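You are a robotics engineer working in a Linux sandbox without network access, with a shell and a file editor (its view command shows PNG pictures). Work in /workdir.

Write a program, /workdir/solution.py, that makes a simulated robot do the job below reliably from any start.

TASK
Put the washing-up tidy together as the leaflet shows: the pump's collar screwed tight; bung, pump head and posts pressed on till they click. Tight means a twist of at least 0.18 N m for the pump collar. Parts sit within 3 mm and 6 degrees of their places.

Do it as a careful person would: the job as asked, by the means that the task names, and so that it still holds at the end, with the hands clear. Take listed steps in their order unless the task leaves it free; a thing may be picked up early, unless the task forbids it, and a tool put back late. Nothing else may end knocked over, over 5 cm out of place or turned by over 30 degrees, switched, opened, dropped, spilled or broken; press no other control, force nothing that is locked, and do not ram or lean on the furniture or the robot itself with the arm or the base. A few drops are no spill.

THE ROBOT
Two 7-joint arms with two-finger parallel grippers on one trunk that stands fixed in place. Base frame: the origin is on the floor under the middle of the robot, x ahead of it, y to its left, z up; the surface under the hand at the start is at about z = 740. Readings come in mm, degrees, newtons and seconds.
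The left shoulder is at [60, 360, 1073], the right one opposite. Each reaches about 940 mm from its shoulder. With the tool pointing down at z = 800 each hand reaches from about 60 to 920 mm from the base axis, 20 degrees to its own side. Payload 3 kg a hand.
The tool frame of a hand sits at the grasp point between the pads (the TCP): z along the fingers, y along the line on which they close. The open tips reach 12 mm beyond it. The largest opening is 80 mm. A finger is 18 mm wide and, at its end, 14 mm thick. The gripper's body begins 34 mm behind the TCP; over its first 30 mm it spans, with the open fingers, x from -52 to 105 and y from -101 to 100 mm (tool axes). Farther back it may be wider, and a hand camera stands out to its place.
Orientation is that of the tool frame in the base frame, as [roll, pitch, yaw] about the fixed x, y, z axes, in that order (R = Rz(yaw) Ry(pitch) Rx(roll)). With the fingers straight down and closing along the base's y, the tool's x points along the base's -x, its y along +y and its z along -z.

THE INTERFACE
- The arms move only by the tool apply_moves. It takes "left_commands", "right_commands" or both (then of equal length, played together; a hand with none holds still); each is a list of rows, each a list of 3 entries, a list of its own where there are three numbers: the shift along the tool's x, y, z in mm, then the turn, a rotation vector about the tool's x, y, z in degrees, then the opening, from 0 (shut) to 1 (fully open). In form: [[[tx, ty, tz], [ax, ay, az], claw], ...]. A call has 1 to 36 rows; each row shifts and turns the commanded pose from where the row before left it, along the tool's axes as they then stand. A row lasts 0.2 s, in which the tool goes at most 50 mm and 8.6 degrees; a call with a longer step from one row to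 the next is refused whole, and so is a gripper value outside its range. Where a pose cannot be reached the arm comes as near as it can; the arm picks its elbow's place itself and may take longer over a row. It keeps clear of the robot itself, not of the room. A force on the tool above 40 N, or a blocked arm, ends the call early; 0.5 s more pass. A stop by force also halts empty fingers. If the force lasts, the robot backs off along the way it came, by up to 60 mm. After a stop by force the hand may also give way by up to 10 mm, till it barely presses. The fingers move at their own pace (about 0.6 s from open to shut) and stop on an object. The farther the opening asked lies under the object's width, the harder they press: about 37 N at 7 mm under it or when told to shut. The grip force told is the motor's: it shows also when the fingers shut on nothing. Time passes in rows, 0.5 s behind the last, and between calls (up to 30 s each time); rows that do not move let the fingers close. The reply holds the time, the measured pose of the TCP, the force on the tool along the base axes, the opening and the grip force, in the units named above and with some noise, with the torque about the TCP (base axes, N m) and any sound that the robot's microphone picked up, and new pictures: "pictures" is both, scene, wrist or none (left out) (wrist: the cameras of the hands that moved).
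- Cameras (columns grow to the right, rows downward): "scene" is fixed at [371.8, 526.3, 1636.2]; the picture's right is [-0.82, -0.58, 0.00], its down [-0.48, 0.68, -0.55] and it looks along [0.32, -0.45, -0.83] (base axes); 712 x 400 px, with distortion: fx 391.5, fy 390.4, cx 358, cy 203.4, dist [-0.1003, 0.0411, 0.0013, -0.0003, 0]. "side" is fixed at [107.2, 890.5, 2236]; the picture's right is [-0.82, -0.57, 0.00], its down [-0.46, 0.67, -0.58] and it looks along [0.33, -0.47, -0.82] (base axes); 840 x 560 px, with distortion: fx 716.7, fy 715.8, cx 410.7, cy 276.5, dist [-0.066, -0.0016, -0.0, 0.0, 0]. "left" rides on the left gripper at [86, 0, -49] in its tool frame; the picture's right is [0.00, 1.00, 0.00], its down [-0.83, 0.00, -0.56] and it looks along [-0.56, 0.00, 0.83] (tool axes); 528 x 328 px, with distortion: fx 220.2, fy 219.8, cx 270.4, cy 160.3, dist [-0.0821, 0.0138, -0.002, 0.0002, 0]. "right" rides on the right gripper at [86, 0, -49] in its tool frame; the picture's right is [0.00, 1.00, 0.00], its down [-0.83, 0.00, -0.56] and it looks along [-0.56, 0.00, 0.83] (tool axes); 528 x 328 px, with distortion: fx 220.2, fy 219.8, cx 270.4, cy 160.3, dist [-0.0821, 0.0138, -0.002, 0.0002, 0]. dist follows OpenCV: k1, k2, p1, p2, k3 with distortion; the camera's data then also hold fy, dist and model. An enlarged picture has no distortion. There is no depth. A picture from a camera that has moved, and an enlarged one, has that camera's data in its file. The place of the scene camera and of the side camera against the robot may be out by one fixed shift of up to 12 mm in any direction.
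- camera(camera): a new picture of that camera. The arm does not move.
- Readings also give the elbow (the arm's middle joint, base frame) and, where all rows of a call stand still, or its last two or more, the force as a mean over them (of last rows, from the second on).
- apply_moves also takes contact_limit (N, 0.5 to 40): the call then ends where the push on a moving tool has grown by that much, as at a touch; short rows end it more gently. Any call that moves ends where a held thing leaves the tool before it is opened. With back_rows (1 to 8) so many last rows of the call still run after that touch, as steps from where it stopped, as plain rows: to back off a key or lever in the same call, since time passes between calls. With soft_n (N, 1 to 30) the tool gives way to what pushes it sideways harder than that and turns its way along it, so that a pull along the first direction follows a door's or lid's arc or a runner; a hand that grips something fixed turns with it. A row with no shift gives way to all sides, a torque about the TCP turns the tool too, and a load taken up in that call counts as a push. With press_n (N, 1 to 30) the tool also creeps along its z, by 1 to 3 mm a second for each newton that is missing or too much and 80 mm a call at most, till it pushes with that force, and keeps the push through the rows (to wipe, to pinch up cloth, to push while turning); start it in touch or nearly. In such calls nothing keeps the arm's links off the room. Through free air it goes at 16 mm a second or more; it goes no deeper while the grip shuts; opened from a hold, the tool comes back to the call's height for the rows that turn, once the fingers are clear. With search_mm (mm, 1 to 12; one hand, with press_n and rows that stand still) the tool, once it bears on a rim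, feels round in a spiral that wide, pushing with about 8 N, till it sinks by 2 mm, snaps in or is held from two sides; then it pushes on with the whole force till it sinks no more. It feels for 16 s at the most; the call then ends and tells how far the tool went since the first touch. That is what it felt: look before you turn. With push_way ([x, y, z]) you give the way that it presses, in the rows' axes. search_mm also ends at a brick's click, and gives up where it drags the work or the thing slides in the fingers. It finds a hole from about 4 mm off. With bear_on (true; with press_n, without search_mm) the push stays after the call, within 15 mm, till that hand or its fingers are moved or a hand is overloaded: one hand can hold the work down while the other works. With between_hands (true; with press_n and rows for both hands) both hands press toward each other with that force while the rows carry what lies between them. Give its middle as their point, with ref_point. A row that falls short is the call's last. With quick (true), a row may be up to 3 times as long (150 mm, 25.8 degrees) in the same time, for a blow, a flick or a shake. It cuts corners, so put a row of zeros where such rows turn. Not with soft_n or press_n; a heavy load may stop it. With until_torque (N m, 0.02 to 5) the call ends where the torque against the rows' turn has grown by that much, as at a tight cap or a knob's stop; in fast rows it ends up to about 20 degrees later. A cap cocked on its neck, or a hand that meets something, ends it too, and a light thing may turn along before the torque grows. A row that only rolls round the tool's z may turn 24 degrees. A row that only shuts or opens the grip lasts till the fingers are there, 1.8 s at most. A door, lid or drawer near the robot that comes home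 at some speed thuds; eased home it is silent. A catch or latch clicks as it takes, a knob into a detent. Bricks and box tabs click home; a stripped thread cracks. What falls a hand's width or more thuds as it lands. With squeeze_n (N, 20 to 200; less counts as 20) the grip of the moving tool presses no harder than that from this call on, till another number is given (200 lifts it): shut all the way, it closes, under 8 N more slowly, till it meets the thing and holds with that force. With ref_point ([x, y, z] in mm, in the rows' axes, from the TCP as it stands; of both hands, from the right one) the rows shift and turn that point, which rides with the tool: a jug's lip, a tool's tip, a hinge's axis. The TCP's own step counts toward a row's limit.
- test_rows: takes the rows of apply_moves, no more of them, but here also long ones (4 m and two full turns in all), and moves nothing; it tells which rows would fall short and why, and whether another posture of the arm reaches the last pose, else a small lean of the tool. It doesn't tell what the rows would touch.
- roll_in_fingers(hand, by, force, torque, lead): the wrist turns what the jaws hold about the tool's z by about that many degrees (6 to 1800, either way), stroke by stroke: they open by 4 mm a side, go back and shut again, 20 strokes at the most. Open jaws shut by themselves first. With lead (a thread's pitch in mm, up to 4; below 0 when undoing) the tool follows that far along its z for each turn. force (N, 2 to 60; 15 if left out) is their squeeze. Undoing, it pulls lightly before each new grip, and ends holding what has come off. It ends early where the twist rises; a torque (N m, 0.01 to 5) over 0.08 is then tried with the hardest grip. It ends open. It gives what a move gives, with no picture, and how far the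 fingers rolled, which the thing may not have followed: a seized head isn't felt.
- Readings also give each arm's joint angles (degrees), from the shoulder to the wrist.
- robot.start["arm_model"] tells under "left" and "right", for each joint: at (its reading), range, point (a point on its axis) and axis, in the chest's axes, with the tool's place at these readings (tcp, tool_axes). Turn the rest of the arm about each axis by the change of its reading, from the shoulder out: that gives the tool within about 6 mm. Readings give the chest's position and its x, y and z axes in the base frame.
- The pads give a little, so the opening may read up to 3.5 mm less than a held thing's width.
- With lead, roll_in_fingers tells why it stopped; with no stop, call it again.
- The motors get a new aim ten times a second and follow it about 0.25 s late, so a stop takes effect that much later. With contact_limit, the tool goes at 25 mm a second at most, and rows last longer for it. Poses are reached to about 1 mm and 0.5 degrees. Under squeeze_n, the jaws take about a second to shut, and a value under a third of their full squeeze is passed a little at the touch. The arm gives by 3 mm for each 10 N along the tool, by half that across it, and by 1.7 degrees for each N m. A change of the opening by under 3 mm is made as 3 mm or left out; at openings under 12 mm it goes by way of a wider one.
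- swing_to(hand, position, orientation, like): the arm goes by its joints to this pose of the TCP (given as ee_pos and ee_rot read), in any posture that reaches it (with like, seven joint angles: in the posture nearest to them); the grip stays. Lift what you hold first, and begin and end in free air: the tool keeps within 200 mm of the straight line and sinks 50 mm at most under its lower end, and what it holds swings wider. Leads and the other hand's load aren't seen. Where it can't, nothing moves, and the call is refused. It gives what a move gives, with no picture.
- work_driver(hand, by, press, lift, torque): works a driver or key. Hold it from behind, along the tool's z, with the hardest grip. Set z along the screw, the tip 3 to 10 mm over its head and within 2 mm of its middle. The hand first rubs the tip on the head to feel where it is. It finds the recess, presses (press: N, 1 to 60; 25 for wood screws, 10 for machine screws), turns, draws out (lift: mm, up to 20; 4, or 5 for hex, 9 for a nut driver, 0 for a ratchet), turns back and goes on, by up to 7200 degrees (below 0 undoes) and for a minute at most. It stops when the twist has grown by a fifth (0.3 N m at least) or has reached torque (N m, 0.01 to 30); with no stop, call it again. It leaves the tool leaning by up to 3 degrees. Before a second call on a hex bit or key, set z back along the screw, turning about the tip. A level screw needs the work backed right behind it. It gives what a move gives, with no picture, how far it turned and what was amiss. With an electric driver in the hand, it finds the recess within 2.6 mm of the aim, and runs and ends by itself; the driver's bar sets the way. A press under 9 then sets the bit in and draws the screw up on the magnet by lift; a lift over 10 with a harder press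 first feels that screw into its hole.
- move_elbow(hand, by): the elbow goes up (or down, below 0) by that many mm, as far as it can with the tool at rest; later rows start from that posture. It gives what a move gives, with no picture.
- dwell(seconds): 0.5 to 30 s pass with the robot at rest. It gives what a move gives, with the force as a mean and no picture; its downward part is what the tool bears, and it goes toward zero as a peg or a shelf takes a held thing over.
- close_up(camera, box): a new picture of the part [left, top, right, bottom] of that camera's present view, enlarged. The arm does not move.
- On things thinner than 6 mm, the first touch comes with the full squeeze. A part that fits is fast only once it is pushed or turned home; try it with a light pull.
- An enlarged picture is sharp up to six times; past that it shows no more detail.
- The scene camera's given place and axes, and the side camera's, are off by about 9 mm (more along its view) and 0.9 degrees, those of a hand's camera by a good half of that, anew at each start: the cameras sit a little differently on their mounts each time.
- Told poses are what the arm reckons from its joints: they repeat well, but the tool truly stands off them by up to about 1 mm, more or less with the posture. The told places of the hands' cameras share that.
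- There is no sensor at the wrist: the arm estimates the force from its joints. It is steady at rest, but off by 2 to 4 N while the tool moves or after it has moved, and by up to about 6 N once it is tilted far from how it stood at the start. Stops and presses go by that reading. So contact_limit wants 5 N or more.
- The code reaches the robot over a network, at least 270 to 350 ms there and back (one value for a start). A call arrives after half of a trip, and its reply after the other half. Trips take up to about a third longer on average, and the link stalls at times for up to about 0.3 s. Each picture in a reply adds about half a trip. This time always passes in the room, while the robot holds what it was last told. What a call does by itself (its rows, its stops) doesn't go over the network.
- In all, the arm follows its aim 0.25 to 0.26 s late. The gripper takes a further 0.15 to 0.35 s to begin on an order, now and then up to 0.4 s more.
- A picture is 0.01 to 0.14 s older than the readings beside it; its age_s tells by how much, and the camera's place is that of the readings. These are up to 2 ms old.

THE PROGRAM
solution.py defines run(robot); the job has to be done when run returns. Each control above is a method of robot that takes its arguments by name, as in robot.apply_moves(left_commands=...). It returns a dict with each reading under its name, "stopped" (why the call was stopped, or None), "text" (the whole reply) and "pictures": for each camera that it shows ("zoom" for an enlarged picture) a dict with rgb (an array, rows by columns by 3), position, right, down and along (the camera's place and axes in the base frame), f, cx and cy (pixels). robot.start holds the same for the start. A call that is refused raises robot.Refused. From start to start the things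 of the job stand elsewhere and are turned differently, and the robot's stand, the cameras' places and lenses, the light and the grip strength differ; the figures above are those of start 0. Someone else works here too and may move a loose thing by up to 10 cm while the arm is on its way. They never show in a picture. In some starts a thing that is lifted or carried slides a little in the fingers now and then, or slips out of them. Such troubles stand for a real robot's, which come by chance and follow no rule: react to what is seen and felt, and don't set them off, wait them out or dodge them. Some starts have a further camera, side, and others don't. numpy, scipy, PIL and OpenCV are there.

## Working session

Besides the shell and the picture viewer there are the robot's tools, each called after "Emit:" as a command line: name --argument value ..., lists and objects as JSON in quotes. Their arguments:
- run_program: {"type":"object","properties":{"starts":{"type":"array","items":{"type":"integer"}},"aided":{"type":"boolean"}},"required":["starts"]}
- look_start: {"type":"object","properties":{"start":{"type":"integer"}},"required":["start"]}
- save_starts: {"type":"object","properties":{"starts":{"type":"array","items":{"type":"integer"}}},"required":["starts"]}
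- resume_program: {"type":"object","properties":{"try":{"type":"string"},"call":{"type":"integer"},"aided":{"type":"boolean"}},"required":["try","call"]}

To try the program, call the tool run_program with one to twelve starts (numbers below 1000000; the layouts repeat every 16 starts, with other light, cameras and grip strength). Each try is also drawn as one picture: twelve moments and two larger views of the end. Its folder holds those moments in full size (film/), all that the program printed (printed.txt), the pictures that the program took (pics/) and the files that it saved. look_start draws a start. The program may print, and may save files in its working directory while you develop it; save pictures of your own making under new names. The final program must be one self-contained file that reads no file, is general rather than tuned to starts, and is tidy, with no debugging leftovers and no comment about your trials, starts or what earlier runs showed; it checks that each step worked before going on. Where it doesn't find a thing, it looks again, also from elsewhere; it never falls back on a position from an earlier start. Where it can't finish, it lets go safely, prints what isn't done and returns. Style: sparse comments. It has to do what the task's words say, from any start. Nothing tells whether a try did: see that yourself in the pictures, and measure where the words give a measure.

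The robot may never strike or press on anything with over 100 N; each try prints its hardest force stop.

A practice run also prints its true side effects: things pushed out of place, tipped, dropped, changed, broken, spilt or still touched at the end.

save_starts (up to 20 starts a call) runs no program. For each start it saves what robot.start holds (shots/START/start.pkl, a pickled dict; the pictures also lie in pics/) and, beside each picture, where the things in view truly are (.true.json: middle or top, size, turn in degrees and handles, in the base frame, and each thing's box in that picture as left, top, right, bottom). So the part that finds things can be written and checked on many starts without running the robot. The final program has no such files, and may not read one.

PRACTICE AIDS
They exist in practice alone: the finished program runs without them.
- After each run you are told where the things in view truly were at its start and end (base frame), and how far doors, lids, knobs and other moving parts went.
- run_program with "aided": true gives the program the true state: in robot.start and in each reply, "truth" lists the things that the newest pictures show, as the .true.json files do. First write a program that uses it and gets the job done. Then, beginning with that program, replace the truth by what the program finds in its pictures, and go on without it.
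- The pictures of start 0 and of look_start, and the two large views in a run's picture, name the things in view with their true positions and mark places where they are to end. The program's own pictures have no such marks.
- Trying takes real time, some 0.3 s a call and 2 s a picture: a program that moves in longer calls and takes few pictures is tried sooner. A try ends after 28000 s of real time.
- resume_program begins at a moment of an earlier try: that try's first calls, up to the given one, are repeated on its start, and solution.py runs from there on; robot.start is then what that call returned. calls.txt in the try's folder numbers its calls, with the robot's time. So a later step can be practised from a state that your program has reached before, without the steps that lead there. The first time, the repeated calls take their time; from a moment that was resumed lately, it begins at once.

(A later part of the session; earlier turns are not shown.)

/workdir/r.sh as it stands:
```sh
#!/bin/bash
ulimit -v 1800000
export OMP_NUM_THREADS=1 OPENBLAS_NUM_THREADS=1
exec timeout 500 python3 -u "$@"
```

Emit:
run_program --starts '[210,211,212,213,214]'

```text
start 210: the program ran to its end; ended at 1245 s after 588 calls; force stops 0; side effects: none; picture: runs/050_start210/film.png
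truly, at the start (base frame, mm): tidy base middle [660.0, 104.0, 758.0], turned 144.0 degrees; square soap flask middle [666.0, 293.0, 788.0], turned -114.0 degrees; pump tube middle [725.0, 450.0, 809.0], turned -90.0 degrees; sponge divider middle [637.0, -155.0, 777.0], turned -98.0 degrees; sponge divider middle [627.0, -234.0, 777.0], turned -98.0 degrees; brush holder middle [729.0, -147.0, 784.0], turned -98.0 degrees; bamboo bar middle [551.0, -184.0, 758.0], turned -98.0 degrees; pump collar middle [684.0, 501.0, 754.0], turned 117.0 degrees; pump head middle [611.0, 483.0, 759.0], turned -95.0 degrees; drain bung middle [628.0, 454.0, 754.0], turned 19.0 degrees; rail post middle [737.0, -239.0, 827.0], turned -98.0 degrees; rail post middle [730.0, -293.0, 827.0], turned -98.0 degrees; rail insert middle [647.0, -197.0, 749.0], turned -98.0 degrees; tidy leaflet middle [921.0, 20.0, 873.0], turned -91.0 degrees; pump insert middle [650.0, 500.0, 785.0], turned -90.0 degrees
truly, at the end (base frame, mm): tidy base middle [552.0, 100.0, 758.0], turned 165.0 degrees; square soap flask middle [640.0, 88.0, 801.0], turned -106.0 degrees; pump tube middle [640.0, 89.0, 827.0], turned -96.0 degrees; sponge divider middle [579.0, 106.0, 785.0], turned 165.0 degrees; sponge divider middle [531.0, 119.0, 785.0], turned -15.0 degrees; brush holder middle [470.0, 135.0, 792.0], turned 29.0 degrees; bamboo bar middle [541.0, 60.0, 908.0], turned -15.0 degrees; pump collar middle [640.0, 88.0, 847.0], turned -43.0 degrees; pump head middle [643.0, 101.0, 887.0], turned 166.0 degrees; drain bung middle [555.0, 112.0, 767.0], turned -72.0 degrees; rail post middle [642.0, 32.0, 836.0], turned -75.0 degrees; rail post middle [439.0, 87.0, 836.0], turned -75.0 degrees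; pump insert middle [650.0, 500.0, 785.0], turned -90.0 degrees
Trying again: the bung slipped out of the fingers
The tidy is assembled.

start 211: the program ran to its end; ended at 1176 s after 560 calls; force stops 0; side effects: none; picture: runs/050_start211/film.png
truly, at the start (base frame, mm): tidy base middle [700.0, 2.0, 758.0], turned -131.0 degrees; square soap flask middle [948.0, 182.0, 788.0], turned -121.0 degrees; pump tube middle [820.0, 247.0, 809.0], turned -96.0 degrees; sponge divider middle [747.0, -355.0, 777.0], turned -96.0 degrees; sponge divider middle [739.0, -435.0, 777.0], turned -96.0 degrees; brush holder middle [838.0, -344.0, 784.0], turned -96.0 degrees; bamboo bar middle [572.0, -297.0, 752.0], turned -5.0 degrees; pump collar middle [728.0, 368.0, 754.0], turned -96.0 degrees; pump head middle [803.0, 352.0, 759.0], turned 125.0 degrees; drain bung middle [753.0, 242.0, 754.0], turned 41.0 degrees; rail post middle [850.0, -436.0, 827.0], turned -96.0 degrees; rail post middle [844.0, -490.0, 827.0], turned -96.0 degrees; pump insert middle [751.0, 305.0, 785.0], turned -96.0 degrees; rail insert middle [758.0, -397.0, 749.0], turned -96.0 degrees
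truly, at the end (base frame, mm): tidy base middle [492.0, 2.0, 758.0], turned 89.0 degrees; square soap flask middle [502.0, -86.0, 801.0], turned -2.0 degrees; pump tube middle [502.0, -87.0, 827.0], turned 117.0 degrees; sponge divider middle [505.0, 27.0, 785.0], turned 89.0 degrees; sponge divider middle [503.0, -24.0, 785.0], turned 89.0 degrees; brush holder middle [505.0, 90.0, 792.0], turned 1.0 degrees; bamboo bar middle [450.0, 3.0, 908.0], turned 89.0 degrees; pump collar middle [502.0, -86.0, 847.0], turned 169.0 degrees; pump head middle [515.0, -87.0, 887.0], turned 90.0 degrees; drain bung middle [504.0, 2.0, 767.0], turned 58.0 degrees; rail post middle [448.0, -102.0, 836.0], turned -120.0 degrees; rail post middle [452.0, 108.0, 836.0], turned 15.0 degrees; rail insert middle [758.0, -397.0, 749.0], turned -96.0 degrees; pump insert middle [751.0, 305.0, 785.0], turned -96.0 degrees
The tidy is assembled.

start 212: the program ran to its end; ended at 1010 s after 489 calls; force stops 0; side effects: none; picture: runs/050_start212/film.png
truly, at the start (base frame, mm): tidy base middle [605.0, 201.0, 758.0], turned 52.0 degrees; square soap flask middle [891.0, 578.0, 788.0], turned 57.0 degrees; pump tube middle [720.0, 454.0, 809.0], turned -88.0 degrees; sponge divider middle [615.0, -104.0, 777.0], turned -90.0 degrees; sponge divider middle [616.0, -184.0, 777.0], turned -90.0 degrees; brush holder middle [705.0, -83.0, 784.0], turned -90.0 degrees; bamboo bar middle [560.0, -30.0, 755.0], turned -154.0 degrees; pump collar middle [611.0, 560.0, 754.0], turned -88.0 degrees; pump head middle [591.0, 495.0, 759.0], turned -88.0 degrees; drain bung middle [696.0, 495.0, 754.0], turned -1.0 degrees; rail post middle [726.0, -173.0, 827.0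], turned -90.0 degrees; rail post middle [726.0, -228.0, 827.0], turned -90.0 degrees; rail insert middle [631.0, -144.0, 749.0], turned -90.0 degrees; pump insert middle [644.0, 502.0, 785.0], turned -88.0 degrees
truly, at the end (base frame, mm): tidy base middle [530.0, 161.0, 758.0], turned 180.0 degrees; square soap flask middle [618.0, 172.0, 801.0], turned -92.0 degrees; pump tube middle [618.0, 172.0, 827.0], turned 178.0 degrees; sponge divider middle [555.0, 173.0, 785.0], turned 179.0 degrees; sponge divider middle [505.0, 173.0, 785.0], turned 0.0 degrees; brush holder middle [442.0, 173.0, 792.0], turned 172.0 degrees; bamboo bar middle [529.0, 119.0, 908.0], turned 0.0 degrees; pump collar middle [618.0, 172.0, 847.0], turned 101.0 degrees; pump head middle [618.0, 185.0, 887.0], turned 180.0 degrees; drain bung middle [530.0, 173.0, 767.0], turned 59.0 degrees; rail post middle [635.0, 118.0, 836.0], turned -165.0 degrees; rail post middle [425.0, 120.0, 836.0], turned -22.0 degrees; pump insert middle [644.0, 501.0, 785.0], turned -88.0 degrees
The tidy is assembled.

start 213: the program ran to its end; ended at 929 s after 482 calls; force stops 0; side effects: none; picture: runs/050_start213/film.png
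truly, at the start (base frame, mm): tidy base middle [734.0, 73.0, 758.0], turned -82.0 degrees; square soap flask middle [871.0, 498.0, 788.0], turned -168.0 degrees; pump tube middle [789.0, 345.0, 809.0], turned -92.0 degrees; sponge divider middle [686.0, -249.0, 777.0], turned -87.0 degrees; sponge divider middle [690.0, -329.0, 777.0], turned -87.0 degrees; brush holder middle [507.0, -14.0, 779.0], turned 86.0 degrees; bamboo bar middle [606.0, -293.0, 758.0], turned -87.0 degrees; pump collar middle [730.0, 462.0, 754.0], turned 179.0 degrees; pump head middle [705.0, 376.0, 759.0], turned 82.0 degrees; drain bung middle [684.0, 331.0, 759.0], turned -92.0 degrees; rail post middle [799.0, -314.0, 827.0], turned -87.0 degrees; rail post middle [802.0, -369.0, 827.0], turned -87.0 degrees; pump insert middle [716.0, 398.0, 785.0], turned -92.0 degrees; rail insert middle [703.0, -288.0, 749.0], turned -87.0 degrees
truly, at the end (base frame, mm): tidy base middle [551.0, 160.0, 758.0], turned 150.0 degrees; square soap flask middle [633.0, 126.0, 801.0], turned 59.0 degrees; pump tube middle [633.0, 126.0, 827.0], turned 165.0 degrees; sponge divider middle [579.0, 158.0, 785.0], turned -30.0 degrees; sponge divider middle [536.0, 183.0, 785.0], turned -30.0 degrees; brush holder middle [481.0, 215.0, 792.0], turned 73.0 degrees; bamboo bar middle [529.0, 123.0, 908.0], turned -30.0 degrees; pump collar middle [633.0, 126.0, 847.0], turned 130.0 degrees; pump head middle [639.0, 137.0, 887.0], turned 150.0 degrees; drain bung middle [557.0, 170.0, 767.0], turned 171.0 degrees; rail post middle [439.0, 176.0, 836.0], turned 1.0 degrees; rail post middle [621.0, 71.0, 836.0], turned -73.0 degrees; pump insert middle [716.0, 398.0, 785.0], turned -92.0 degrees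; rail insert middle [703.0, -288.0, 749.0], turned -87.0 degrees
The tidy is assembled.

start 214: the program ran to its end; ended at 1083 s after 559 calls; force stops 0; side effects: none; picture: runs/050_start214/film.png
truly, at the start (base frame, mm): tidy base middle [658.0, 206.0, 758.0], turned 52.0 degrees; square soap flask middle [918.0, 288.0, 788.0], turned -100.0 degrees; pump tube middle [799.0, 471.0, 809.0], turned -80.0 degrees; sponge divider middle [654.0, -160.0, 777.0], turned -81.0 degrees; sponge divider middle [667.0, -239.0, 777.0], turned -81.0 degrees; brush holder middle [703.0, -98.0, 784.0], turned -167.0 degrees; bamboo bar middle [579.0, -213.0, 758.0], turned -81.0 degrees; pump collar middle [715.0, 550.0, 754.0], turned -157.0 degrees; pump head middle [665.0, 492.0, 759.0], turned -80.0 degrees; drain bung middle [727.0, 459.0, 754.0], turned -12.0 degrees; rail post middle [774.0, -211.0, 827.0], turned -81.0 degrees; rail post middle [783.0, -266.0, 827.0], turned -81.0 degrees; rail insert middle [675.0, -197.0, 749.0], turned -81.0 degrees; pump insert middle [716.0, 507.0, 785.0], turned -80.0 degrees
truly, at the end (base frame, mm): tidy base middle [548.0, 79.0, 758.0], turned 180.0 degrees; square soap flask middle [636.0, 90.0, 801.0], turned 178.0 degrees; pump tube middle [637.0, 90.0, 827.0], turned -166.0 degrees; sponge divider middle [573.0, 90.0, 785.0], turned 180.0 degrees; sponge divider middle [529.0, 91.0, 784.0], turned 0.0 degrees; brush holder middle [461.0, 92.0, 792.0], turned -86.0 degrees; bamboo bar middle [548.0, 37.0, 908.0], turned 180.0 degrees; pump collar middle [636.0, 90.0, 847.0], turned 168.0 degrees; pump head middle [637.0, 103.0, 887.0], turned -180.0 degrees; drain bung middle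 [549.0, 91.0, 767.0], turned 58.0 degrees; rail post middle [653.0, 36.0, 836.0], turned -165.0 degrees; rail post middle [443.0, 37.0, 836.0], turned -43.0 degrees; pump insert middle [716.0, 507.0, 785.0], turned -80.0 degrees
Trying again: the hand missed the base
Trying again: the bung is not home
Trying again: the bung is not home
Trying again: the bung is not home
The tidy is assembled.
```

View /workdir/runs/050_start214/film.png

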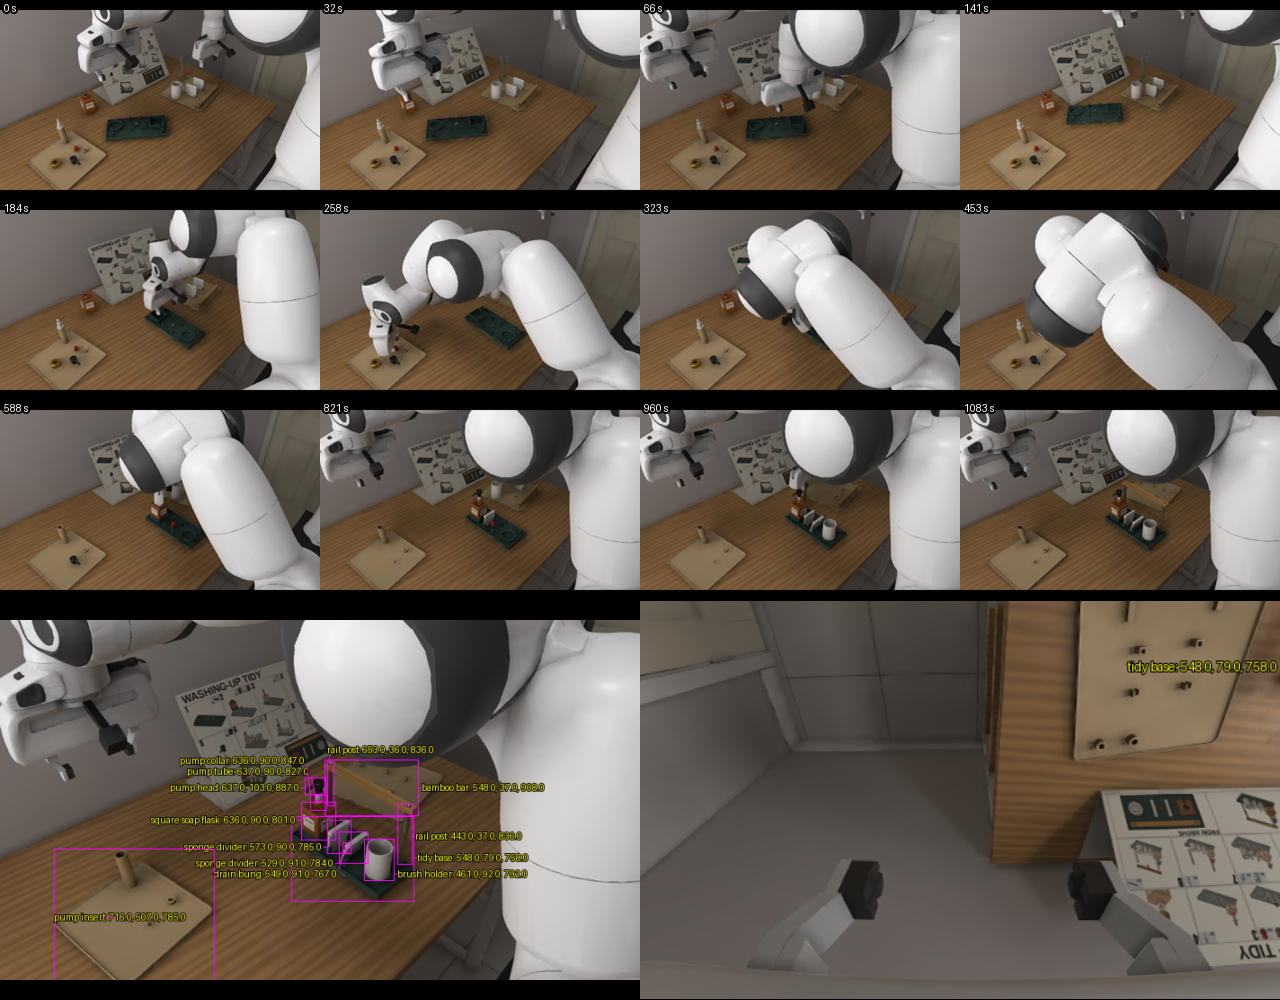

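```bash
cd /workdir && ls runs/050_start214 && cat runs/050_start214/printed.txt && sed -n 1486,1900p solution.py
```

```text
calls.txt
film
film.png
pics
printed.txt
solution.py
Trying again: the hand missed the base
Trying again: the bung is not home
Trying again: the bung is not home
Trying again: the bung is not home
The tidy is assembled.
# ---------------------------------------------------------------- the job

# A part's pose on the base, how far above it the part meets a rim, and whether it clicks.
Seat = collections.namedtuple("Seat", "name place entry clicks")
LEAFLET_STEPS = (
    Seat("bung", shift(0, ROW, 13.5), 7.2, True),
    Seat("flask", shift(WELL, ROW, FLOOR), 22, False),
    Seat("tube", shift(WELL, ROW, FLOOR + 14), 82, False),
    Seat("collar", shift(WELL, ROW, FLOOR + 94), 40, False),
    Seat("head", shift(WELL, ROW, FLOOR + 120), 13, True),
    Seat("divider", shift(-SLOT, ROW, FLOOR), 24, False),
    Seat("divider", shift(SLOT, ROW, FLOOR), 24, False),
    Seat("cup", shift(RING, ROW, FLOOR), 11, False),
    Seat("post", shift(-BOSS[0], BOSS[1], 14.5), 12, True),
    Seat("post", shift(*BOSS, 14.5), 12, True),
    Seat("bar", shift(0, BOSS[1], 163), 14.5, False))
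HOSTS = {"tube": ("flask", 96), "collar": ("flask", 96), "head": ("tube", 120)}
THREAD, TWIST, LEAN = 9.0, 0.3, 10.0
TABLE_AREA = (250, -640), (1080, 740)
# Where a part feels for its seat; the jaws centre it along y, so it is more often off along x.
POKES = sorted(itertools.product((0, 1.1, -1.1, 2.2, -2.2, 3.3, -3.3), (0, 1, -1, 2, -2)),
               key=lambda poke: np.hypot(poke[0], 1.7 * poke[1]))[:19]


def widened(points, margin):
    return np.vstack([points + margin * np.array(d) for d in itertools.product((-1, 1), (-1, 1), (0,))])


def around(shape, T, margin):
    return widened(apply(T, shape.corners), margin)


class Job:
    def __init__(self, robot):
        self.robot, self.bench = robot, Bench()
        self.arms = [Arm(robot, "left"), Arm(robot, "right")]
        self.planner = Planner(self.bench, self.arms)
        self.base, self.fitted, self.done = None, {}, set()
        self.lost, self.sweeps, self.stalls, self.turns = [], 0, 0, 0

    # ------------------------------------------------------------ getting about

    def travel(self, arm, T, *beyond):
        if not self.go(arm, T, *beyond):
            raise Trouble(f"the {arm.name} arm cannot get to {np.round(T[:3, 3])}")

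    def go(self, arm, T, *beyond):
        """Takes the tool to a pose, if it can get there and on to some others; returns whether it could."""
        for other in self.arms:
            if other is not arm or (arm.wound and not arm.load):
                self.park(other)
        arrived, further = False, [arm.coordinates(P) for P in beyond]
        try:
            for afresh in (False, True):
                if afresh:
                    self.park(arm, afresh)
                route = self.planner.route(arm, T)
                if arm.able(route + further):
                    arm.follow(route)
                    arrived = not (further and arm.wound) or arm.able([arm.coordinates(), *further])
                if arrived:
                    break
        finally:
            if not (arrived or arm.dropped):
                self.planner.banned += [(arm, P) for P in (T, *beyond)]
        return arrived

    def park(self, arm, afresh=False):
        """Takes an arm up to its own side, and if need be brings its joints back to their middles.

        The upper arm leans forward there, as it does at work: passing through the upright can wind the shoulder."""
        T = shift(690, 480 * arm.side, 1100) @ DOWN
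        if afresh or arm.wound or arm.side * arm.aim[1, 3] < 380 or arm.aim[2, 3] < 1060 or arm.aim[0, 3] > 740:
            route = self.planner.route(arm, T)
            if arm.able(route):
                arm.follow(route)
            else:
                arm.line(shift(z=1080 - arm.aim[2, 3]) @ arm.aim)
            if afresh or arm.wound or gap(arm.at, T)[0] > 10:
                with contextlib.suppress(self.robot.Refused):
                    arm.unwind(T)

    def watch(self, target, distance, slant, yaws=range(0, 360, 20), arms=None):
        """Brings a free hand's camera to look at a point; returns that arm."""
        cloud, found = self.bench.cloud(), []
        for arm, extra in itertools.product(arms or [arm for arm in self.arms if not arm.load], (0, 15)):
            tools = self.planner.viewpoints(arm, target, distance + 4 * extra, slant + extra, yaws)
            cost, T = self.planner.best(arm, tools, 80, cloud)
            found += [(cost + extra / 3, arm, T)] if T is not None else []
        if not found:
            raise Trouble(f"no camera can look at {np.round(target)}")
        _, arm, T = min(found, key=lambda one: one[0])
        arm.opening = 80
        self.travel(arm, T)
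        return arm

    # ------------------------------------------------------------ finding things

    def sweep(self):
        """Pictures of the whole table, from three places with each hand, and from others each time."""
        views, aside = [], (0, 45, -45)[self.sweeps % 3]
        self.sweeps += 1
        for arm in self.arms:
            arm.opening, own = 0 if arm.load else 80, []
            for x, y, pitch in ((530, 100, 19), (680, 270, 20), (530, 400, 19)):
                self.travel(arm, shift(x - abs(aside), (y + aside) * arm.side, 1105) @ turn("y", pitch) @ DOWN)
                load = [(arm.load.kind.shape, arm.at @ arm.held)] if arm.load else []
                own += [arm.close_up([u, v, u + 284, v + 176], load) for u in (0, 244) for v in (0, 152)]
            if arm.lens.wood is None:
                learn_wood(own)
            views += own
        return views

    def calibrate(self, guess, distances, doubt):
        """Looks at the base from several sides with each hand, to learn how the cameras sit."""
        views = []
        for arm, yaw, distance in itertools.product(self.arms, (-70, 0, 70), distances):
            yaws = heading(guess[:3, 3] - arm.shoulder) + yaw + np.array([-10, 0, 10])
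            with contextlib.suppress(Trouble):
                self.watch(guess[:3, 3], distance, 25, yaws, [arm])
                views.append(arm.look(around(BASE, guess, 15)))
        return calibrate(views, guess, doubt * np.array([1, 1, 0.7, 0.09, 0.09, 0.2]), 1 + len(distances))

    def recalibrate(self):
        """Near and far views at the place of work tell a camera's shift from its turn."""
        self.free_hands()
        found = self.calibrate(self.base.pose, [175, 300], 5)
        if found is None:
            self.lost.append(self.base)
            raise Trouble("the cameras do not agree on the base")
        self.base.pose = found

    def survey(self):
        """Finds everything that is neither fitted nor held."""
        views = self.sweep()
        if self.base is None:
            guess = self.bench.search(Scan(views, *TABLE_AREA), KINDS["base"], [0])[1]
            found = None if guess is None else self.calibrate(guess, [320], 14)
            if found is None:
                raise Trouble("the base was not found")
            self.base = Thing(KINDS["base"], found)
        scan = Scan(views, *TABLE_AREA)
        self.bench.sides, self.lost = scan.table(), []
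        self.bench.things = [self.base, *self.fitted.values()]
        guess = scan.leaflet()
        T, edges, _ = self.bench.refit(showing(views, LEAFLET, guess), KINDS["leaflet"], guess, 20)
        self.bench.things.append(Thing(KINDS["leaflet"], T if edges > 0.5 else guess))
        self.bench.things += [arm.load for arm in self.arms if arm.load and arm.load is not self.base]
        if self.sweeps > 1:
            self.relocate(self.base, scan)
        for kind in TRAYS:
            self.discover(scan, kind)
        scan = Scan(views, *TABLE_AREA, self.bench.clutter())
        for kind in PARTS:
            for _ in range(len(self.bench.named(kind.name)), sum(seat.name == kind.name for seat in LEAFLET_STEPS)):
                self.discover(scan, kind)

    def discover(self, scan, kind):
        """Adds a thing of this kind to the bench if it is seen; one that has fallen over has to fit clearly better."""
        usual = 2 if kind.name == "bung" else 1
        worth, T = self.bench.search(scan, kind, range(usual))
        if worth < 0.9:
            rival, other = self.bench.search(scan, kind, range(usual, len(kind.rests)))
            T = other if rival > worth + 0.08 else T
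        if T is not None:
            self.bench.things.append(Thing(kind, T))

    def relocate(self, thing, scan):
        worth, T = self.bench.search(scan, thing.kind, range(len(thing.kind.rests)), thing)
        thing.confirmed = T is not None and np.linalg.norm(apply(T, thing.kind.shape.middle) - thing.middle) < 3
        if T is not None:
            thing.pose = T
        return T is not None

    def seek(self, thing):
        """Looks for a thing near where it last was, and failing that over the whole table."""
        if thing not in self.bench.things:
            return
        centre, views = np.r_[thing.middle[:2], TABLE], []
        reach = 135 + thing.kind.shape.reach
        self.bench.things.remove(thing)
        try:
            arms = None
            for yaws in (range(-70, -10, 10), range(20, 80, 10)):
                with contextlib.suppress(Trouble):
                    arms = [self.watch(centre, 2 * reach + 50, 20, yaws, arms)]
                    views.append(arms[0].look(widened(centre, 0.8 * reach)))
            found = views and self.relocate(thing, Scan(views, centre[:2] - reach, centre[:2] + reach,
                                                        self.bench.clutter()))
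        finally:
            self.bench.things.append(thing)
        if not found:
            self.survey()

    def sight(self, view, thing, reach, aside=()):
        """Corrects a thing's place from a picture; returns whether it is there, as that or the last search shows."""
        for settle in (0, 14, 26) if thing.base is None and thing is not self.base else (0,):
            T, edges, colour = self.bench.refit([view, *aside], thing.kind, thing.pose, reach, thing, settle)
            if edges + min(colour, 0.15) > 0.65:
                thing.pose, thing.confirmed = T, False
                return True
        return (thing.base or thing).confirmed

    # ------------------------------------------------------------ taking and putting

    def pick(self, thing, move):
        arm, planned, aside = move.arm, thing.pose, []
        if thing.kind.shape is DIVIDER and move.width < 20:
            # From this hold the camera sees a divider edge-on, which does not show its place along its width.
            with contextlib.suppress(Trouble):
                self.watch(thing.middle, 170, 40, heading(planned[:, 0]) + np.r_[-20:21:20, 160:201:20], [arm])
                aside.append(arm.look(around(DIVIDER, planned, 12)))
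        arm.opening = opening_for(move.width)
        self.travel(arm, move.take @ shift(z=-STANDOFF), move.take)
        if not self.sight(arm.look(around(thing.kind.shape, planned, 12)), thing, 7, aside):
            self.seek(thing)
            raise Trouble(f"the {thing.kind.name} was not where it had been seen")
        take = thing.kind.nearest(thing.pose, planned) @ inv(planned) @ move.take
        distance, degrees = gap(take, move.take)
        crowded = distance > 2 and self.planner.crowding(arm, take, arm.opening, self.bench.cloud()) == np.inf
        if crowded or degrees > 10:
            raise Trouble(f"the {thing.kind.name} has to be taken another way")
        arm.line(take @ shift(z=-STANDOFF))
        if not arm.feel((STANDOFF - 28) * take[:3, 2], 9):
            arm.trim(take @ shift(z=-28))
            arm.feel(28 * take[:3, 2], 9)
        if (take - arm.at)[:3, 3] @ take[:3, 2] < 3:
            arm.grip(0)
        if not thing.kind.thinnest - 4 < arm.width < move.width + 4.5 or arm.opening:
            arm.grip(opening_for(move.width))
            arm.line(take @ shift(z=-STANDOFF))
            self.planner.banned.append((arm, move.take))
            self.seek(thing)
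            raise Trouble(f"the hand missed the {thing.kind.name}")
        arm.load, arm.held = thing, shift(y=-(inv(arm.at) @ take)[1, 3]) @ inv(arm.at) @ thing.pose
        if thing.kind.shape in (FLASK, CUP, TUBE, POST):
            # The jaws turn a long thing square to themselves.
            arm.held = pose(aligning(arm.held[:3, 2], unit(arm.held[:3, 2] * [1, 0, 1])), 0) @ arm.held
        arm.offers, thing.confirmed = 0, False
        thing.fallen |= abs(thing.pose[2, 2]) < 0.7
        arm.line(shift(z=22) @ arm.aim, 7)

    def bring(self, arm, goals, rise):
        """Carries the load over the easiest of some goals; returns that goal."""
        thing, width = arm.load, opening_for(arm.width)
        tools = (np.array(goals)[:, None] @ thing.kind.twins @ inv(arm.held)).reshape(-1, 4, 4)
        tools[:, 2, 3] += np.clip(self.bench.ground(tools[:, :3, 3]) + 1 - lowest(fingers(width), tools), 1, 9)
        for _ in range(4):
            T = self.planner.best(arm, tools, width, self.bench.cloud(thing))[1]
            if T is not None and self.go(arm, shift(z=rise - 1) @ T, T):
                return shift(z=-1) @ T @ arm.held
        raise Trouble(f"the {thing.kind.name} cannot be put down as it is held")

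    def inspect(self, arm, points=np.zeros((0, 3)), trust=0.04):
        """A picture of the load and some points; corrects how the load sits, a large slide only if it fits better."""
        shape = arm.load.kind.shape
        view = arm.look(np.vstack([around(shape, arm.at @ arm.held, 10), points]))
        others, before = self.bench.solids(arm.load), arm.at @ arm.held
        best, best_share = before, 0.45
        for k, doubt in enumerate(([1.2, 0.6, 1.2, 0.5, 0.6, 1], [3, 1, 4, 1, 5, 2], [9, 2, 14, 2, 20, 3])):
            T = fit([view], shape, before, doubt, others, arm.at)
            T = swivel(view, shape, T, others) if shape is HEAD else T
            share = view.match(shape, T, others)[0]
            if share > best_share + k * trust:
                best, best_share = T, share
        arm.held = inv(arm.at) @ (arm.load.kind.nearest(best, before) if arm.load.kind.fold == ROUND else best)
        arm.load.pose = arm.at @ arm.held
        return view

    def release(self, arm):
        if arm.load:
            arm.load.pose, arm.load = arm.at @ arm.held, None
        arm.grip(opening_for(arm.width))
        arm.line(arm.aim @ shift(z=-STANDOFF), 20)

    def set_down(self, arm, goals):
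        thing = arm.load
        goal = self.bring(arm, goals, 32)
        self.inspect(arm)
        T = shift(z=12) @ thing.kind.nearest(goal, thing.pose) @ inv(arm.held)
        if lowest(fingers(round(arm.width)), T) > TABLE + 10:
            arm.line(T)
        arm.feel([0, 0, TABLE - 6 - lowest(thing.kind.shape, arm.aim @ arm.held)], 6.5, 2)
        self.release(arm)
        thing.pose = shift(z=TABLE - lowest(thing.kind.shape, thing.pose)) @ thing.pose
        if not self.sight(arm.look(around(thing.kind.shape, thing.pose, 20)), thing, 14):
            self.seek(thing)

    def free_hands(self):
        """Sets down what a hand still holds, as it is held if no steady pose can be had."""
        for arm in self.arms:
            try:
                if arm.load:
                    self.set_down(arm, self.planner.laid(arm.load))
            except Trouble:
                if not arm.load:
                    raise
                T = pose((arm.at @ arm.held)[:3, :3], [0, 0, 0])
                T = shift(z=TABLE - lowest(arm.load.kind.shape, T)) @ T
                self.set_down(arm, [shift(*spot) @ turn("z", yaw) @ T for spot in self.planner.spots(arm.load)
                                    for yaw in range(0, 360, 45)])

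    def centre_base(self):
        """Moves the base to where both hands can work on it, unless it stands there."""
        self.free_hands()
        for _, T, stays in self.planner.base_places(self.base)[:60]:
            move = None if stays else self.planner.move(self.base, self.base.pose, [T], 25)
            if move:
                self.pick(self.base, move)
                self.set_down(move.arm, [T])
            if move or stays:
                return

    # ------------------------------------------------------------ fitting a part

    def goal(self, seat):
        T = self.base.pose @ seat.place
        if seat.name in HOSTS:
            host, height = HOSTS[seat.name]
            T[:2, 3] = apply(self.bench.named(host)[0].pose, [0, 0, height])[:2]
        return T

    def goals(self, seat, slanted):
        """The hand's camera keeps a slanted hold from standing the bung quite upright, so it goes in leaning."""
        goal = self.goal(seat)
        if seat.name == "bung" and slanted:
            return [goal @ turn("z", yaw) @ turn("y", LEAN) for yaw in range(0, 360, 15)]
        return [goal]

    def align(self, arm, seat, lean, again):
        """Looks at the load and its seat, and brings the one right over the other."""
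        mouth = shift(z=seat.entry) @ self.goal(seat)
        near = apply(mouth, list(itertools.product((-45, 45), (-45, 45), (-20, 0))))
        view = self.inspect(arm, near, 0.015 if again else 0.04)
        if again and view.match(arm.load.kind.shape, arm.load.pose, self.bench.solids(arm.load))[0] < 0.3:
            arm.offers = 3
            raise Trouble(f"the {seat.name} does not sit in the fingers as it should")
        host = self.bench.named(HOSTS[seat.name][0])[0] if seat.name in HOSTS else self.base
        if not self.sight(view, host, 7 if host is self.base else 5):
            self.lost.append(self.base)
            raise Trouble(f"the {host.kind.name} is not where it was")
        T = shift(z=seat.entry + 3) @ arm.load.kind.nearest(self.goal(seat) @ lean, arm.load.pose) @ inv(arm.held)
        arm.line(shift(z=max(0, arm.aim[2, 3] - T[2, 3])) @ T, 10)
        arm.feel([0, 0, T[2, 3] - arm.aim[2, 3] - 0.01], 8)
        return T

    def insert(self, arm, seat):
        """Lowers or presses the load into its seat, feeling round for the way in; returns whether it is upright."""
        def left():
            return (arm.at @ arm.held)[2, 3] - self.goal(seat)[2, 3]

        goal = self.bring(arm, self.goals(seat, arm.held[2, 2] > -0.78), seat.entry + 24)
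        lean = pose((inv(self.goal(seat)) @ goal)[:3, :3], 0)
        for k, poke in enumerate([(0, 0), *POKES]):
            T = self.align(arm, seat, lean, k > 0) if k in (0, 1, 6) else T
            over = shift(*apply(turn("z", heading(T[:, 1]) - 90), [*poke, 0])) @ T
            if any(poke):
                arm.line(over, 10)
            arm.trim(over)
            # A divider whose corner bears on a guide turns in the fingers under a firm push.
            if not (seat.name == "divider" and arm.feel([0, 0, -9], 7, 1.2)):
                arm.feel([0, 0, -left() - 4], 11, 4 if seat.entry > 20 else 2)
            clicked = seat.clicks and left() < 9 and self.press(arm, left() + 3, 28)
            if clicked or (k and left() < 4 if seat.clicks else left() < min(4, 2.5 + k / 4)):
                return lean[2, 2] > 0.999
            arm.line(shift(z=seat.entry + 3 - left()) @ arm.aim, 10)
        self.lost.append(self.base)
        raise Trouble(f"the {seat.name} does not go into its place")

    def press(self, arm, travel, force):
        """Pushes straight down with a force; returns whether there was a click since the last time it was heard."""
        if not arm.feel([0, 0, -travel - 0.3 * force], force, 1.2):
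            arm.line(shift(z=arm.at[2, 3] - arm.aim[2, 3]) @ arm.aim)
        return "snap" in arm.heard

    def handiest(self, tools, opening, thing):
        """The arm and the one of some tool poses with which a thing is best reached."""
        _, T, arm = self.planner.handiest(tools, opening, self.bench.cloud(thing))
        if T is None:
            raise Trouble(f"no hand can reach the {thing.kind.name}")
        return arm, T.copy()

    def poke_home(self, thing):
        """Presses a part home with the shut fingertips; returns whether it clicked."""
        top = shift(*apply(thing.pose, [0, 0, thing.kind.shape.corners[:, 2].max()]) + (12.3 + 8) * UP)
        arm, T = self.handiest(top @ np.array([turn("z", yaw) for yaw in range(0, 360, 15)]) @ DOWN, 0, thing)
        arm.opening, arm.heard = 0, ""
        self.travel(arm, shift(z=12) @ T, T)
        arm.feel([0, 0, -24], 7)
        clicked = self.press(arm, 8, 33)
        arm.line(shift(z=STANDOFF) @ T)
        arm.grip(60)
        return clicked

    def height(self, index):
        """How far above its final place a picture shows a part, or None where it is not seen on its seat."""
        seat, thing = LEAFLET_STEPS[index], self.fitted[index]
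        shape, others = thing.kind.shape, self.bench.solids(thing)
        goal = shift(z=-THREAD * (seat.name == "collar")) @ thing.kind.nearest(self.goal(seat), thing.pose)
        start = shift(z=np.clip(thing.pose[2, 3] - goal[2, 3], 0, 12)) @ goal
        top = apply(start, [0, 0, shape.corners[:, 2].max()])
        arm = min(self.arms, key=lambda arm: np.linalg.norm(arm.at[:3, 3] - top))
        for yaws in (None, range(0, 180, 20), range(180, 360, 20)):
            if yaws:
                arm = self.watch(top, 170, 35, yaws)
            elif np.linalg.norm(arm.at[:3, 3] - top) > 130:
                continue
            view = arm.look(around(shape, start, 15))
            lean = 3 if seat.name == "divider" else 0.5
            T = hunt([view], shape, start, start, [1.2, 1.2, 9, lean, lean, 3], others)
            T = polish([view], shape, T, start, start, np.array([0.4, 0.4, 3, lean / 2, lean / 2, 2]), others)
            T = swivel(view, shape, T, others) if shape is HEAD else T
            T = view.likelier(shape, T, upended(shape, T), others) if shape is CUP else T
            edges, colour = likeness([view], thing.kind, T, others)
            if edges + min(colour, 0.15) > 0.72 and (shape is not CUP or view.faces(shape, T)):
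```

```bash
cd /workdir && sed -n 1900,2192p solution.py
```

```text
            if edges + min(colour, 0.15) > 0.72 and (shape is not CUP or view.faces(shape, T)):
                thing.pose = T
                return T[2, 3] - goal[2, 3]
        return None

    def screw(self, index):
        """Turns the collar down its thread; returns whether it is tight."""
        collar, T = self.fitted[index], shift(z=19) @ self.goal(LEAFLET_STEPS[index])
        seated = T[2, 3] - THREAD
        arm, T = self.handiest(T @ collar.kind.twins @ DOWN, 56, collar)
        arm.opening = 56
        self.travel(arm, shift(z=40) @ T, T)
        if not self.sight(arm.look(around(COLLAR, collar.pose, 15)), collar, 5):
            self.lost.append(self.base)
            raise Trouble("the collar is not where it was")
        T[:3, 3] = collar.pose[:3, 3] + 19 * UP
        for _ in range(6):
            level = shift(*T[:3, 3]) @ turn("z", arm.coordinates()[5]) @ DOWN
            arm.line(level)
            arm.trim(level)
            arm.read(self.robot.roll_in_fingers(hand=arm.name, by=360, force=15, torque=TWIST, lead=3))
            arm.aim, T[2, 3] = arm.at, max(arm.at[2, 3], seated)
            if "twist" in arm.stopped:
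                self.stalls += 1
                break
        T[2, 3], collar.pose = seated, shift(z=seated - 19 - collar.pose[2, 3]) @ collar.pose
        arm.follow([arm.coordinates(), arm.coordinates(T @ turn("z", -6))])
        arm.line(T)
        arm.trim(pose(arm.at[:3, :3], T[:3, 3]))
        try:
            return arm.wrench(TWIST) > 0.75 * TWIST or self.stalls > 2
        finally:
            self.release(arm)

    def straighten(self, index, skew):
        """Turns the head on its stem, which may undo its click, and presses it on again."""
        head = self.fitted[index]
        tools = head.pose @ np.array([grip for grip, width, _ in head.kind.grips if width > 20])
        arm, T = self.handiest(tools, 40, head)
        arm.opening, arm.heard = 40, ""
        self.travel(arm, T @ shift(z=-STANDOFF), T)
        self.turns += 1
        self.done.discard(index)
        try:
            if not arm.feel(STANDOFF * T[:3, 2], 9):
                arm.trim(T)
                arm.grip(0)
                arm.line(head.pose @ turn("z", -skew) @ inv(head.pose) @ T)
                if self.press(arm, 3, 28):
                    self.done.add(index)
        finally:
            self.release(arm)

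    def clear_round(self, thing, goals):
        """Sets aside the nearest of the parts that keep the hands from a thing; returns whether there was one."""
        skin, things = apply(thing.pose, thing.kind.shape.skin(4)), self.bench.things
        gaps = {other: clearance(other.kind.shape, other.pose, skin, 110) for other in things
                if other.kind in PARTS and other is not thing and other.base is None}
        self.bench.things = [other for other in things if gaps.get(other, 110) >= 110]
        helps = self.planner.fitting(thing, goals)[0]
        self.bench.things = things
        for other in sorted((other for other in gaps if helps and gaps[other] < 110), key=gaps.get):
            poses = [T for T in self.planner.laid(other) if np.linalg.norm(T[:3, 3] - thing.middle) > 190]
            move = poses and self.planner.move(other, other.pose, poses)
            if move:
                self.pick(other, move)
                self.set_down(move.arm, [move.put])
                return True
        return False

    def hover(self, arm, T, thing):
        """Brings the shut fingertips over a pose beside a thing, as a new picture shows the thing to lie."""
        arm.opening, planned = 0, thing.middle
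        self.travel(arm, shift(z=30) @ T, T)
        self.lost.append(thing)
        self.sight(arm.look(around(thing.kind.shape, thing.pose, 12)), thing, 7)
        T = shift(*(thing.middle - planned)[:2], 30) @ T
        arm.line(T)
        arm.trim(T)

    def shove(self, thing):
        """Pushes or drags a thing out into more room; returns whether there was a way to."""
        plan = self.planner.shove(thing)
        if plan:
            arm, T, way, drag = plan
            self.hover(arm, T, thing)
            touched = arm.feel([0, 0, -38 if drag else -30], 6 if drag else 8, 2)
            if touched and drag:
                arm.feel(-1.5 * UP, 25, 2)
            if touched == drag:
                arm.feel(way, 18 if drag else 9)
            arm.line(shift(*STANDOFF * UP - 8 * unit(way)) @ arm.aim, 15)
        return bool(plan)

    def topple(self, thing):
        """Rolls a bar that lies on its side onto its face by dragging its upper edge; returns whether it tried."""
        if thing.kind.name != "bar" or abs(thing.pose[2, 2]) > 0.5:
            return False
        top = shift(*thing.middle + (9 + 12.3) * UP) @ turn("z", heading(thing.pose[:, 2]))
        tools = np.array([top @ shift(x) @ turn("z", yaw) @ DOWN for x in (10, -10) for yaw in (0, 180)])
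        _, T, arm = self.planner.handiest(tools, 0, self.bench.cloud(thing))
        if T is not None:
            way = unit(T[:3, 3] - top[:3, 3])
            self.hover(arm, T, thing)
            arm.feel([0, 0, -34], 6, 2)
            for vector in (-2.5 * UP, 7 * way, 10 * way - 2 * UP):
                arm.feel(vector, 25, 2)
            arm.line(shift(z=STANDOFF) @ arm.aim, 15)
        return T is not None

    def fetch(self, seat):
        """Takes up a part; returns the arm, or None where a thing was only set down elsewhere."""
        self.free_hands()
        loose = [thing for thing in self.bench.named(seat.name) if thing.base is None]
        if not loose:
            self.survey()
            raise Trouble(f"the {seat.name} was not found")
        goals = {thing: self.goals(seat, thing.pose[2, 2] < 0.7) for thing in loose}
        plans = [(thing, *self.planner.fitting(thing, goals[thing])) for thing in loose]
        plans = [plan for plan in plans if plan[1]]
        if not plans:
            if any(self.topple(thing) or self.clear_round(thing, goals[thing]) or self.shove(thing) for thing in loose):
                return None
            self.lost += loose
            raise Trouble(f"the {seat.name} lies where neither hand can take it")
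        thing, move, direct = min(plans, key=lambda plan: plan[1].cost + 20 * (not plan[2]))
        self.pick(thing, move)
        if direct:
            return move.arm
        self.set_down(move.arm, [move.put])
        return None

    def standing_in(self, seat):
        """The part, not yet counted as fitted, that stands in a seat, or None."""
        for thing in self.bench.named(seat.name):
            x, y, z = apply(inv(self.goal(seat)), thing.pose[:3, 3])
            if (thing.base is None and all(arm.load is not thing for arm in self.arms) and thing.pose[2, 2] > 0.98
                    and np.hypot(x, y) < 4 and abs(z) < (seat.entry if seat.clicks else 4)):
                return thing
        return None

    def put(self, index):
        """Takes a part to its seat and lets go of it; returns False where a thing was only set down elsewhere."""
        seat = LEAFLET_STEPS[index]
        holding = [arm for arm in self.arms if arm.load and arm.load.kind.name == seat.name and arm.offers < 3]
        arm = holding[0] if holding else self.fetch(seat)
        if not arm:
            return False
        thing, arm.heard = arm.load, ""
        arm.offers += 1
        try:
            upright = self.insert(arm, seat)
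        except Trouble:
            if arm.dropped and self.fell_in(index, thing):
                arm.dropped = None
                return True
            raise
        if seat.clicks and "snap" in arm.heard:
            self.done.add(index)
        arm.held = arm.held if upright else inv(arm.at) @ self.goal(seat)
        self.fasten(index, thing)
        self.release(arm)
        if "pop" in arm.heard:
            self.done -= {index, *(k for k, other in enumerate(LEAFLET_STEPS) if other.name in ("head", "post"))}
        if index in self.done and not upright:
            self.poke_home(thing)
        return True

    def fell_in(self, index, thing):
        """Whether a part that slipped out of the fingers over its seat has dropped into it."""
        goal = thing.kind.nearest(self.goal(LEAFLET_STEPS[index]), thing.pose)
        if np.linalg.norm((goal - thing.pose)[:2, 3]) < 15:
            thing.pose = shift(z=3) @ goal
            self.fasten(index, thing)
            if self.height(index) is None:
                self.loosen(index)
        return index in self.fitted

    def fasten(self, index, thing):
        thing.attach(self.base)
        self.fitted[index] = thing

    def loosen(self, index):
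        self.fitted.pop(index).attach(None)
        self.done.discard(index)

    def secure(self, index):
        """Presses or screws home a part that still needs it, and checks that it is in its place."""
        seat, thing = LEAFLET_STEPS[index], self.fitted[index]
        if seat.clicks and index not in self.done and self.poke_home(thing):
            self.done.add(index)
        height, fast = self.height(index), seat.clicks or seat.name == "collar"
        if height is None:
            self.seek(self.base)
            height = self.height(index)
        if height is None and index in self.done:
            return
        if height is None or (height >= 4 and not fast):
            self.loosen(index)
            self.lost += [thing] * (height is None)
            raise Trouble(f"the {seat.name} is not seen in its place")
        if seat.name == "collar" and index not in self.done:
            if not self.screw(index):
                raise Trouble("the collar is not tight")
            height = self.height(index) or 0
        skew = heading((inv(self.goal(seat)) @ thing.pose)[:, 0])
        if seat.name == "head" and abs(skew) > 2.5 + self.turns:
            self.straighten(index, skew)
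            raise Trouble("the spout was turned aside")
        if seat.name == "post" and thing.fallen and index not in self.done and height < 2.2:
            self.loosen(index)
            thing.pose = upended(POST, thing.pose)
            raise Trouble("the post does not click, so it has to be turned end for end")
        if height >= (2.2 if seat.clicks and index not in self.done else 4):
            self.done.discard(index)
            raise Trouble(f"the {seat.name} is not home")
        self.done.add(index)
        thing.pose = shift(z=-height) @ thing.pose

    def review(self):
        """Looks the tidy over from both sides; a part that merely stands in it and is gone counts as loose again."""
        views, centre = [], apply(self.base.pose, [0, 0, 80])
        whole = BASE.carrying(self.bench.riders(self.base))
        for side in (90, 270):
            arm = self.watch(centre, 300, 35, heading(self.base.pose[:, 0]) + side + np.arange(-40, 41, 20))
            views.append(arm.look(around(whole, self.base.pose, 10)))
            if not self.sight(views[-1], self.base, 7):
                self.lost.append(self.base)
                raise Trouble("the base is not where it was")
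        for index, thing in list(self.fitted.items()):
            matches = [view.match(thing.kind.shape, thing.pose, self.bench.solids(thing)) for view in views]
            seen = [share for share, count in matches if count > 25]
            if thing.kind.name in ("divider", "cup", "bar") and seen and max(seen) < 0.3:
                self.done.discard(index)

    def fit_part(self, index):
        if index not in self.fitted:
            thing = self.standing_in(LEAFLET_STEPS[index])
            if thing:
                self.fasten(index, thing)
            elif not self.put(index):
                return False
        self.secure(index)
        return True

    def attempt(self, action, tries):
        """Tries an action until it works, each time after looking for what went astray."""
        for _ in range(tries):
            for arm in self.arms:
                self.lost += [arm.dropped] if arm.dropped else []
                arm.dropped = None
            try:
                while self.lost:
                    self.seek(self.lost[0])
                    self.lost = self.lost[1:]
                if action() is not False:
                    return True
            except (Trouble, self.robot.Refused, ValueError) as trouble:
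                print(f"Trying again: {trouble}")
        return False

    def let_go(self):
        """Leaves both hands empty and clear of the work."""
        self.attempt(self.free_hands, 3)
        for arm in self.arms:
            with contextlib.suppress(Trouble, self.robot.Refused):
                if arm.load:
                    arm.feel([0, 0, TABLE - lowest(arm.load.kind.shape, arm.aim @ arm.held)], 7)
                    self.release(arm)
                self.park(arm)

    def assemble(self):
        for index in range(len(LEAFLET_STEPS)):
            if index not in self.done and not self.attempt(functools.partial(self.fit_part, index), 16):
                return False
        return True

    def run(self):
        try:
            if self.attempt(self.survey, 4):
                self.attempt(self.centre_base, 4)
                self.attempt(self.recalibrate, 2)
                if self.assemble():
                    self.attempt(self.review, 2)
                    self.assemble()
        finally:
            self.let_go()
            undone = [seat.name for index, seat in enumerate(LEAFLET_STEPS) if index not in self.done]
            print(f"Not done: {', '.join(undone)}." if undone else "The tidy is assembled.")


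def run(robot):
    Job(robot).run()
```

```bash
cd /workdir && cat pv.py && grep -n "close_up" runs/050_start214/calls.txt | tail -40 | cut -c1-150
```

```text
import sys,glob,cv2,numpy as np
d=glob.glob(f'/workdir/runs/{sys.argv[1]}*')[0]; ims=[]
calls=[int(l.split()[0]) for l in open(d+'/calls.txt') if 'close_up' in l]
pics=sorted(glob.glob(d+'/pics/*_zoom.png'),key=lambda p:int(p.split('/')[-1].split('_')[0]))
print(len(calls),len(pics))
for n in sys.argv[2:]:
    im=cv2.imread(pics[calls.index(int(n))])
    im=cv2.resize(im,(640,398),interpolation=cv2.INTER_CUBIC)[::-1,::-1].copy(); cv2.putText(im,n,(3,16),0,.6,(0,255,255),1); ims.append(im)
cols=2 if len(ims)<=4 else 3
while len(ims)%cols: ims.append(ims[0]*0)
cv2.imwrite('/workdir/v/a.png',np.vstack([np.hstack(ims[i:i+cols]) for i in range(0,len(ims),cols)]))
218:218 390.4 s close_up
221:221 396.3 s close_up
224:224 400.7 s close_up
227:227 405.9 s close_up
230:230 412.5 s close_up
233:233 417.6 s close_up
245:245 437.7 s close_up
255:255 453.0 s close_up
258:258 458.2 s close_up
270:270 480.2 s close_up
280:280 497.9 s close_up
283:283 506.0 s close_up
295:295 528.9 s close_up
305:305 544.4 s close_up
308:308 551.0 s close_up
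351:351 707.9 s close_up
354:354 715.2 s close_up
366:366 736.8 s close_up
378:378 757.0 s close_up
383:383 770.9 s close_up
396:396 796.8 s close_up
407:407 813.5 s close_up
410:410 821.2 s close_up
422:422 844.8 s close_up
432:432 858.5 s close_up
443:443 874.1 s close_up
446:446 882.9 s close_up
458:458 905.9 s close_up
468:468 920.9 s close_up
471:471 928.9 s close_up
483:483 949.8 s close_up
495:495 969.0 s close_up
498:498 974.6 s close_up
510:510 995.9 s close_up
522:522 1015.0 s close_up
525:525 1019.5 s close_up
537:537 1041.6 s close_up
547:547 1056.8 s close_up
552:552 1067.6 s close_up
557:557 1078.1 s close_up
```

```bash
cd /workdir && ./r.sh pv.py 050_start214 432 443 446 483 552 557 && sed -n 420,450p runs/050_start214/calls.txt | cut -c1-200
```

```text
97 97
420 837.0 s test_rows
421 844.4 s apply_moves
422 844.8 s close_up
423 846.9 s apply_moves
424 848.4 s apply_moves
425 849.5 s apply_moves
426 850.6 s apply_moves
427 851.7 s apply_moves
428 852.7 s apply_moves
429 855.1 s apply_moves
430 856.5 s apply_moves
431 858.1 s apply_moves
432 858.5 s close_up
433 860.0 s apply_moves
434 861.0 s apply_moves
435 862.0 s apply_moves
436 863.1 s apply_moves
437 864.2 s apply_moves
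438 865.3 s apply_moves
439 867.8 s apply_moves
440 869.8 s apply_moves
441 871.4 s apply_moves
442 873.8 s apply_moves
443 874.1 s close_up
444 875.1 s test_rows
445 882.5 s apply_moves
446 882.9 s close_up
447 884.2 s apply_moves
448 887.2 s apply_moves
449 888.2 s apply_moves
450 889.3 s apply_moves
```

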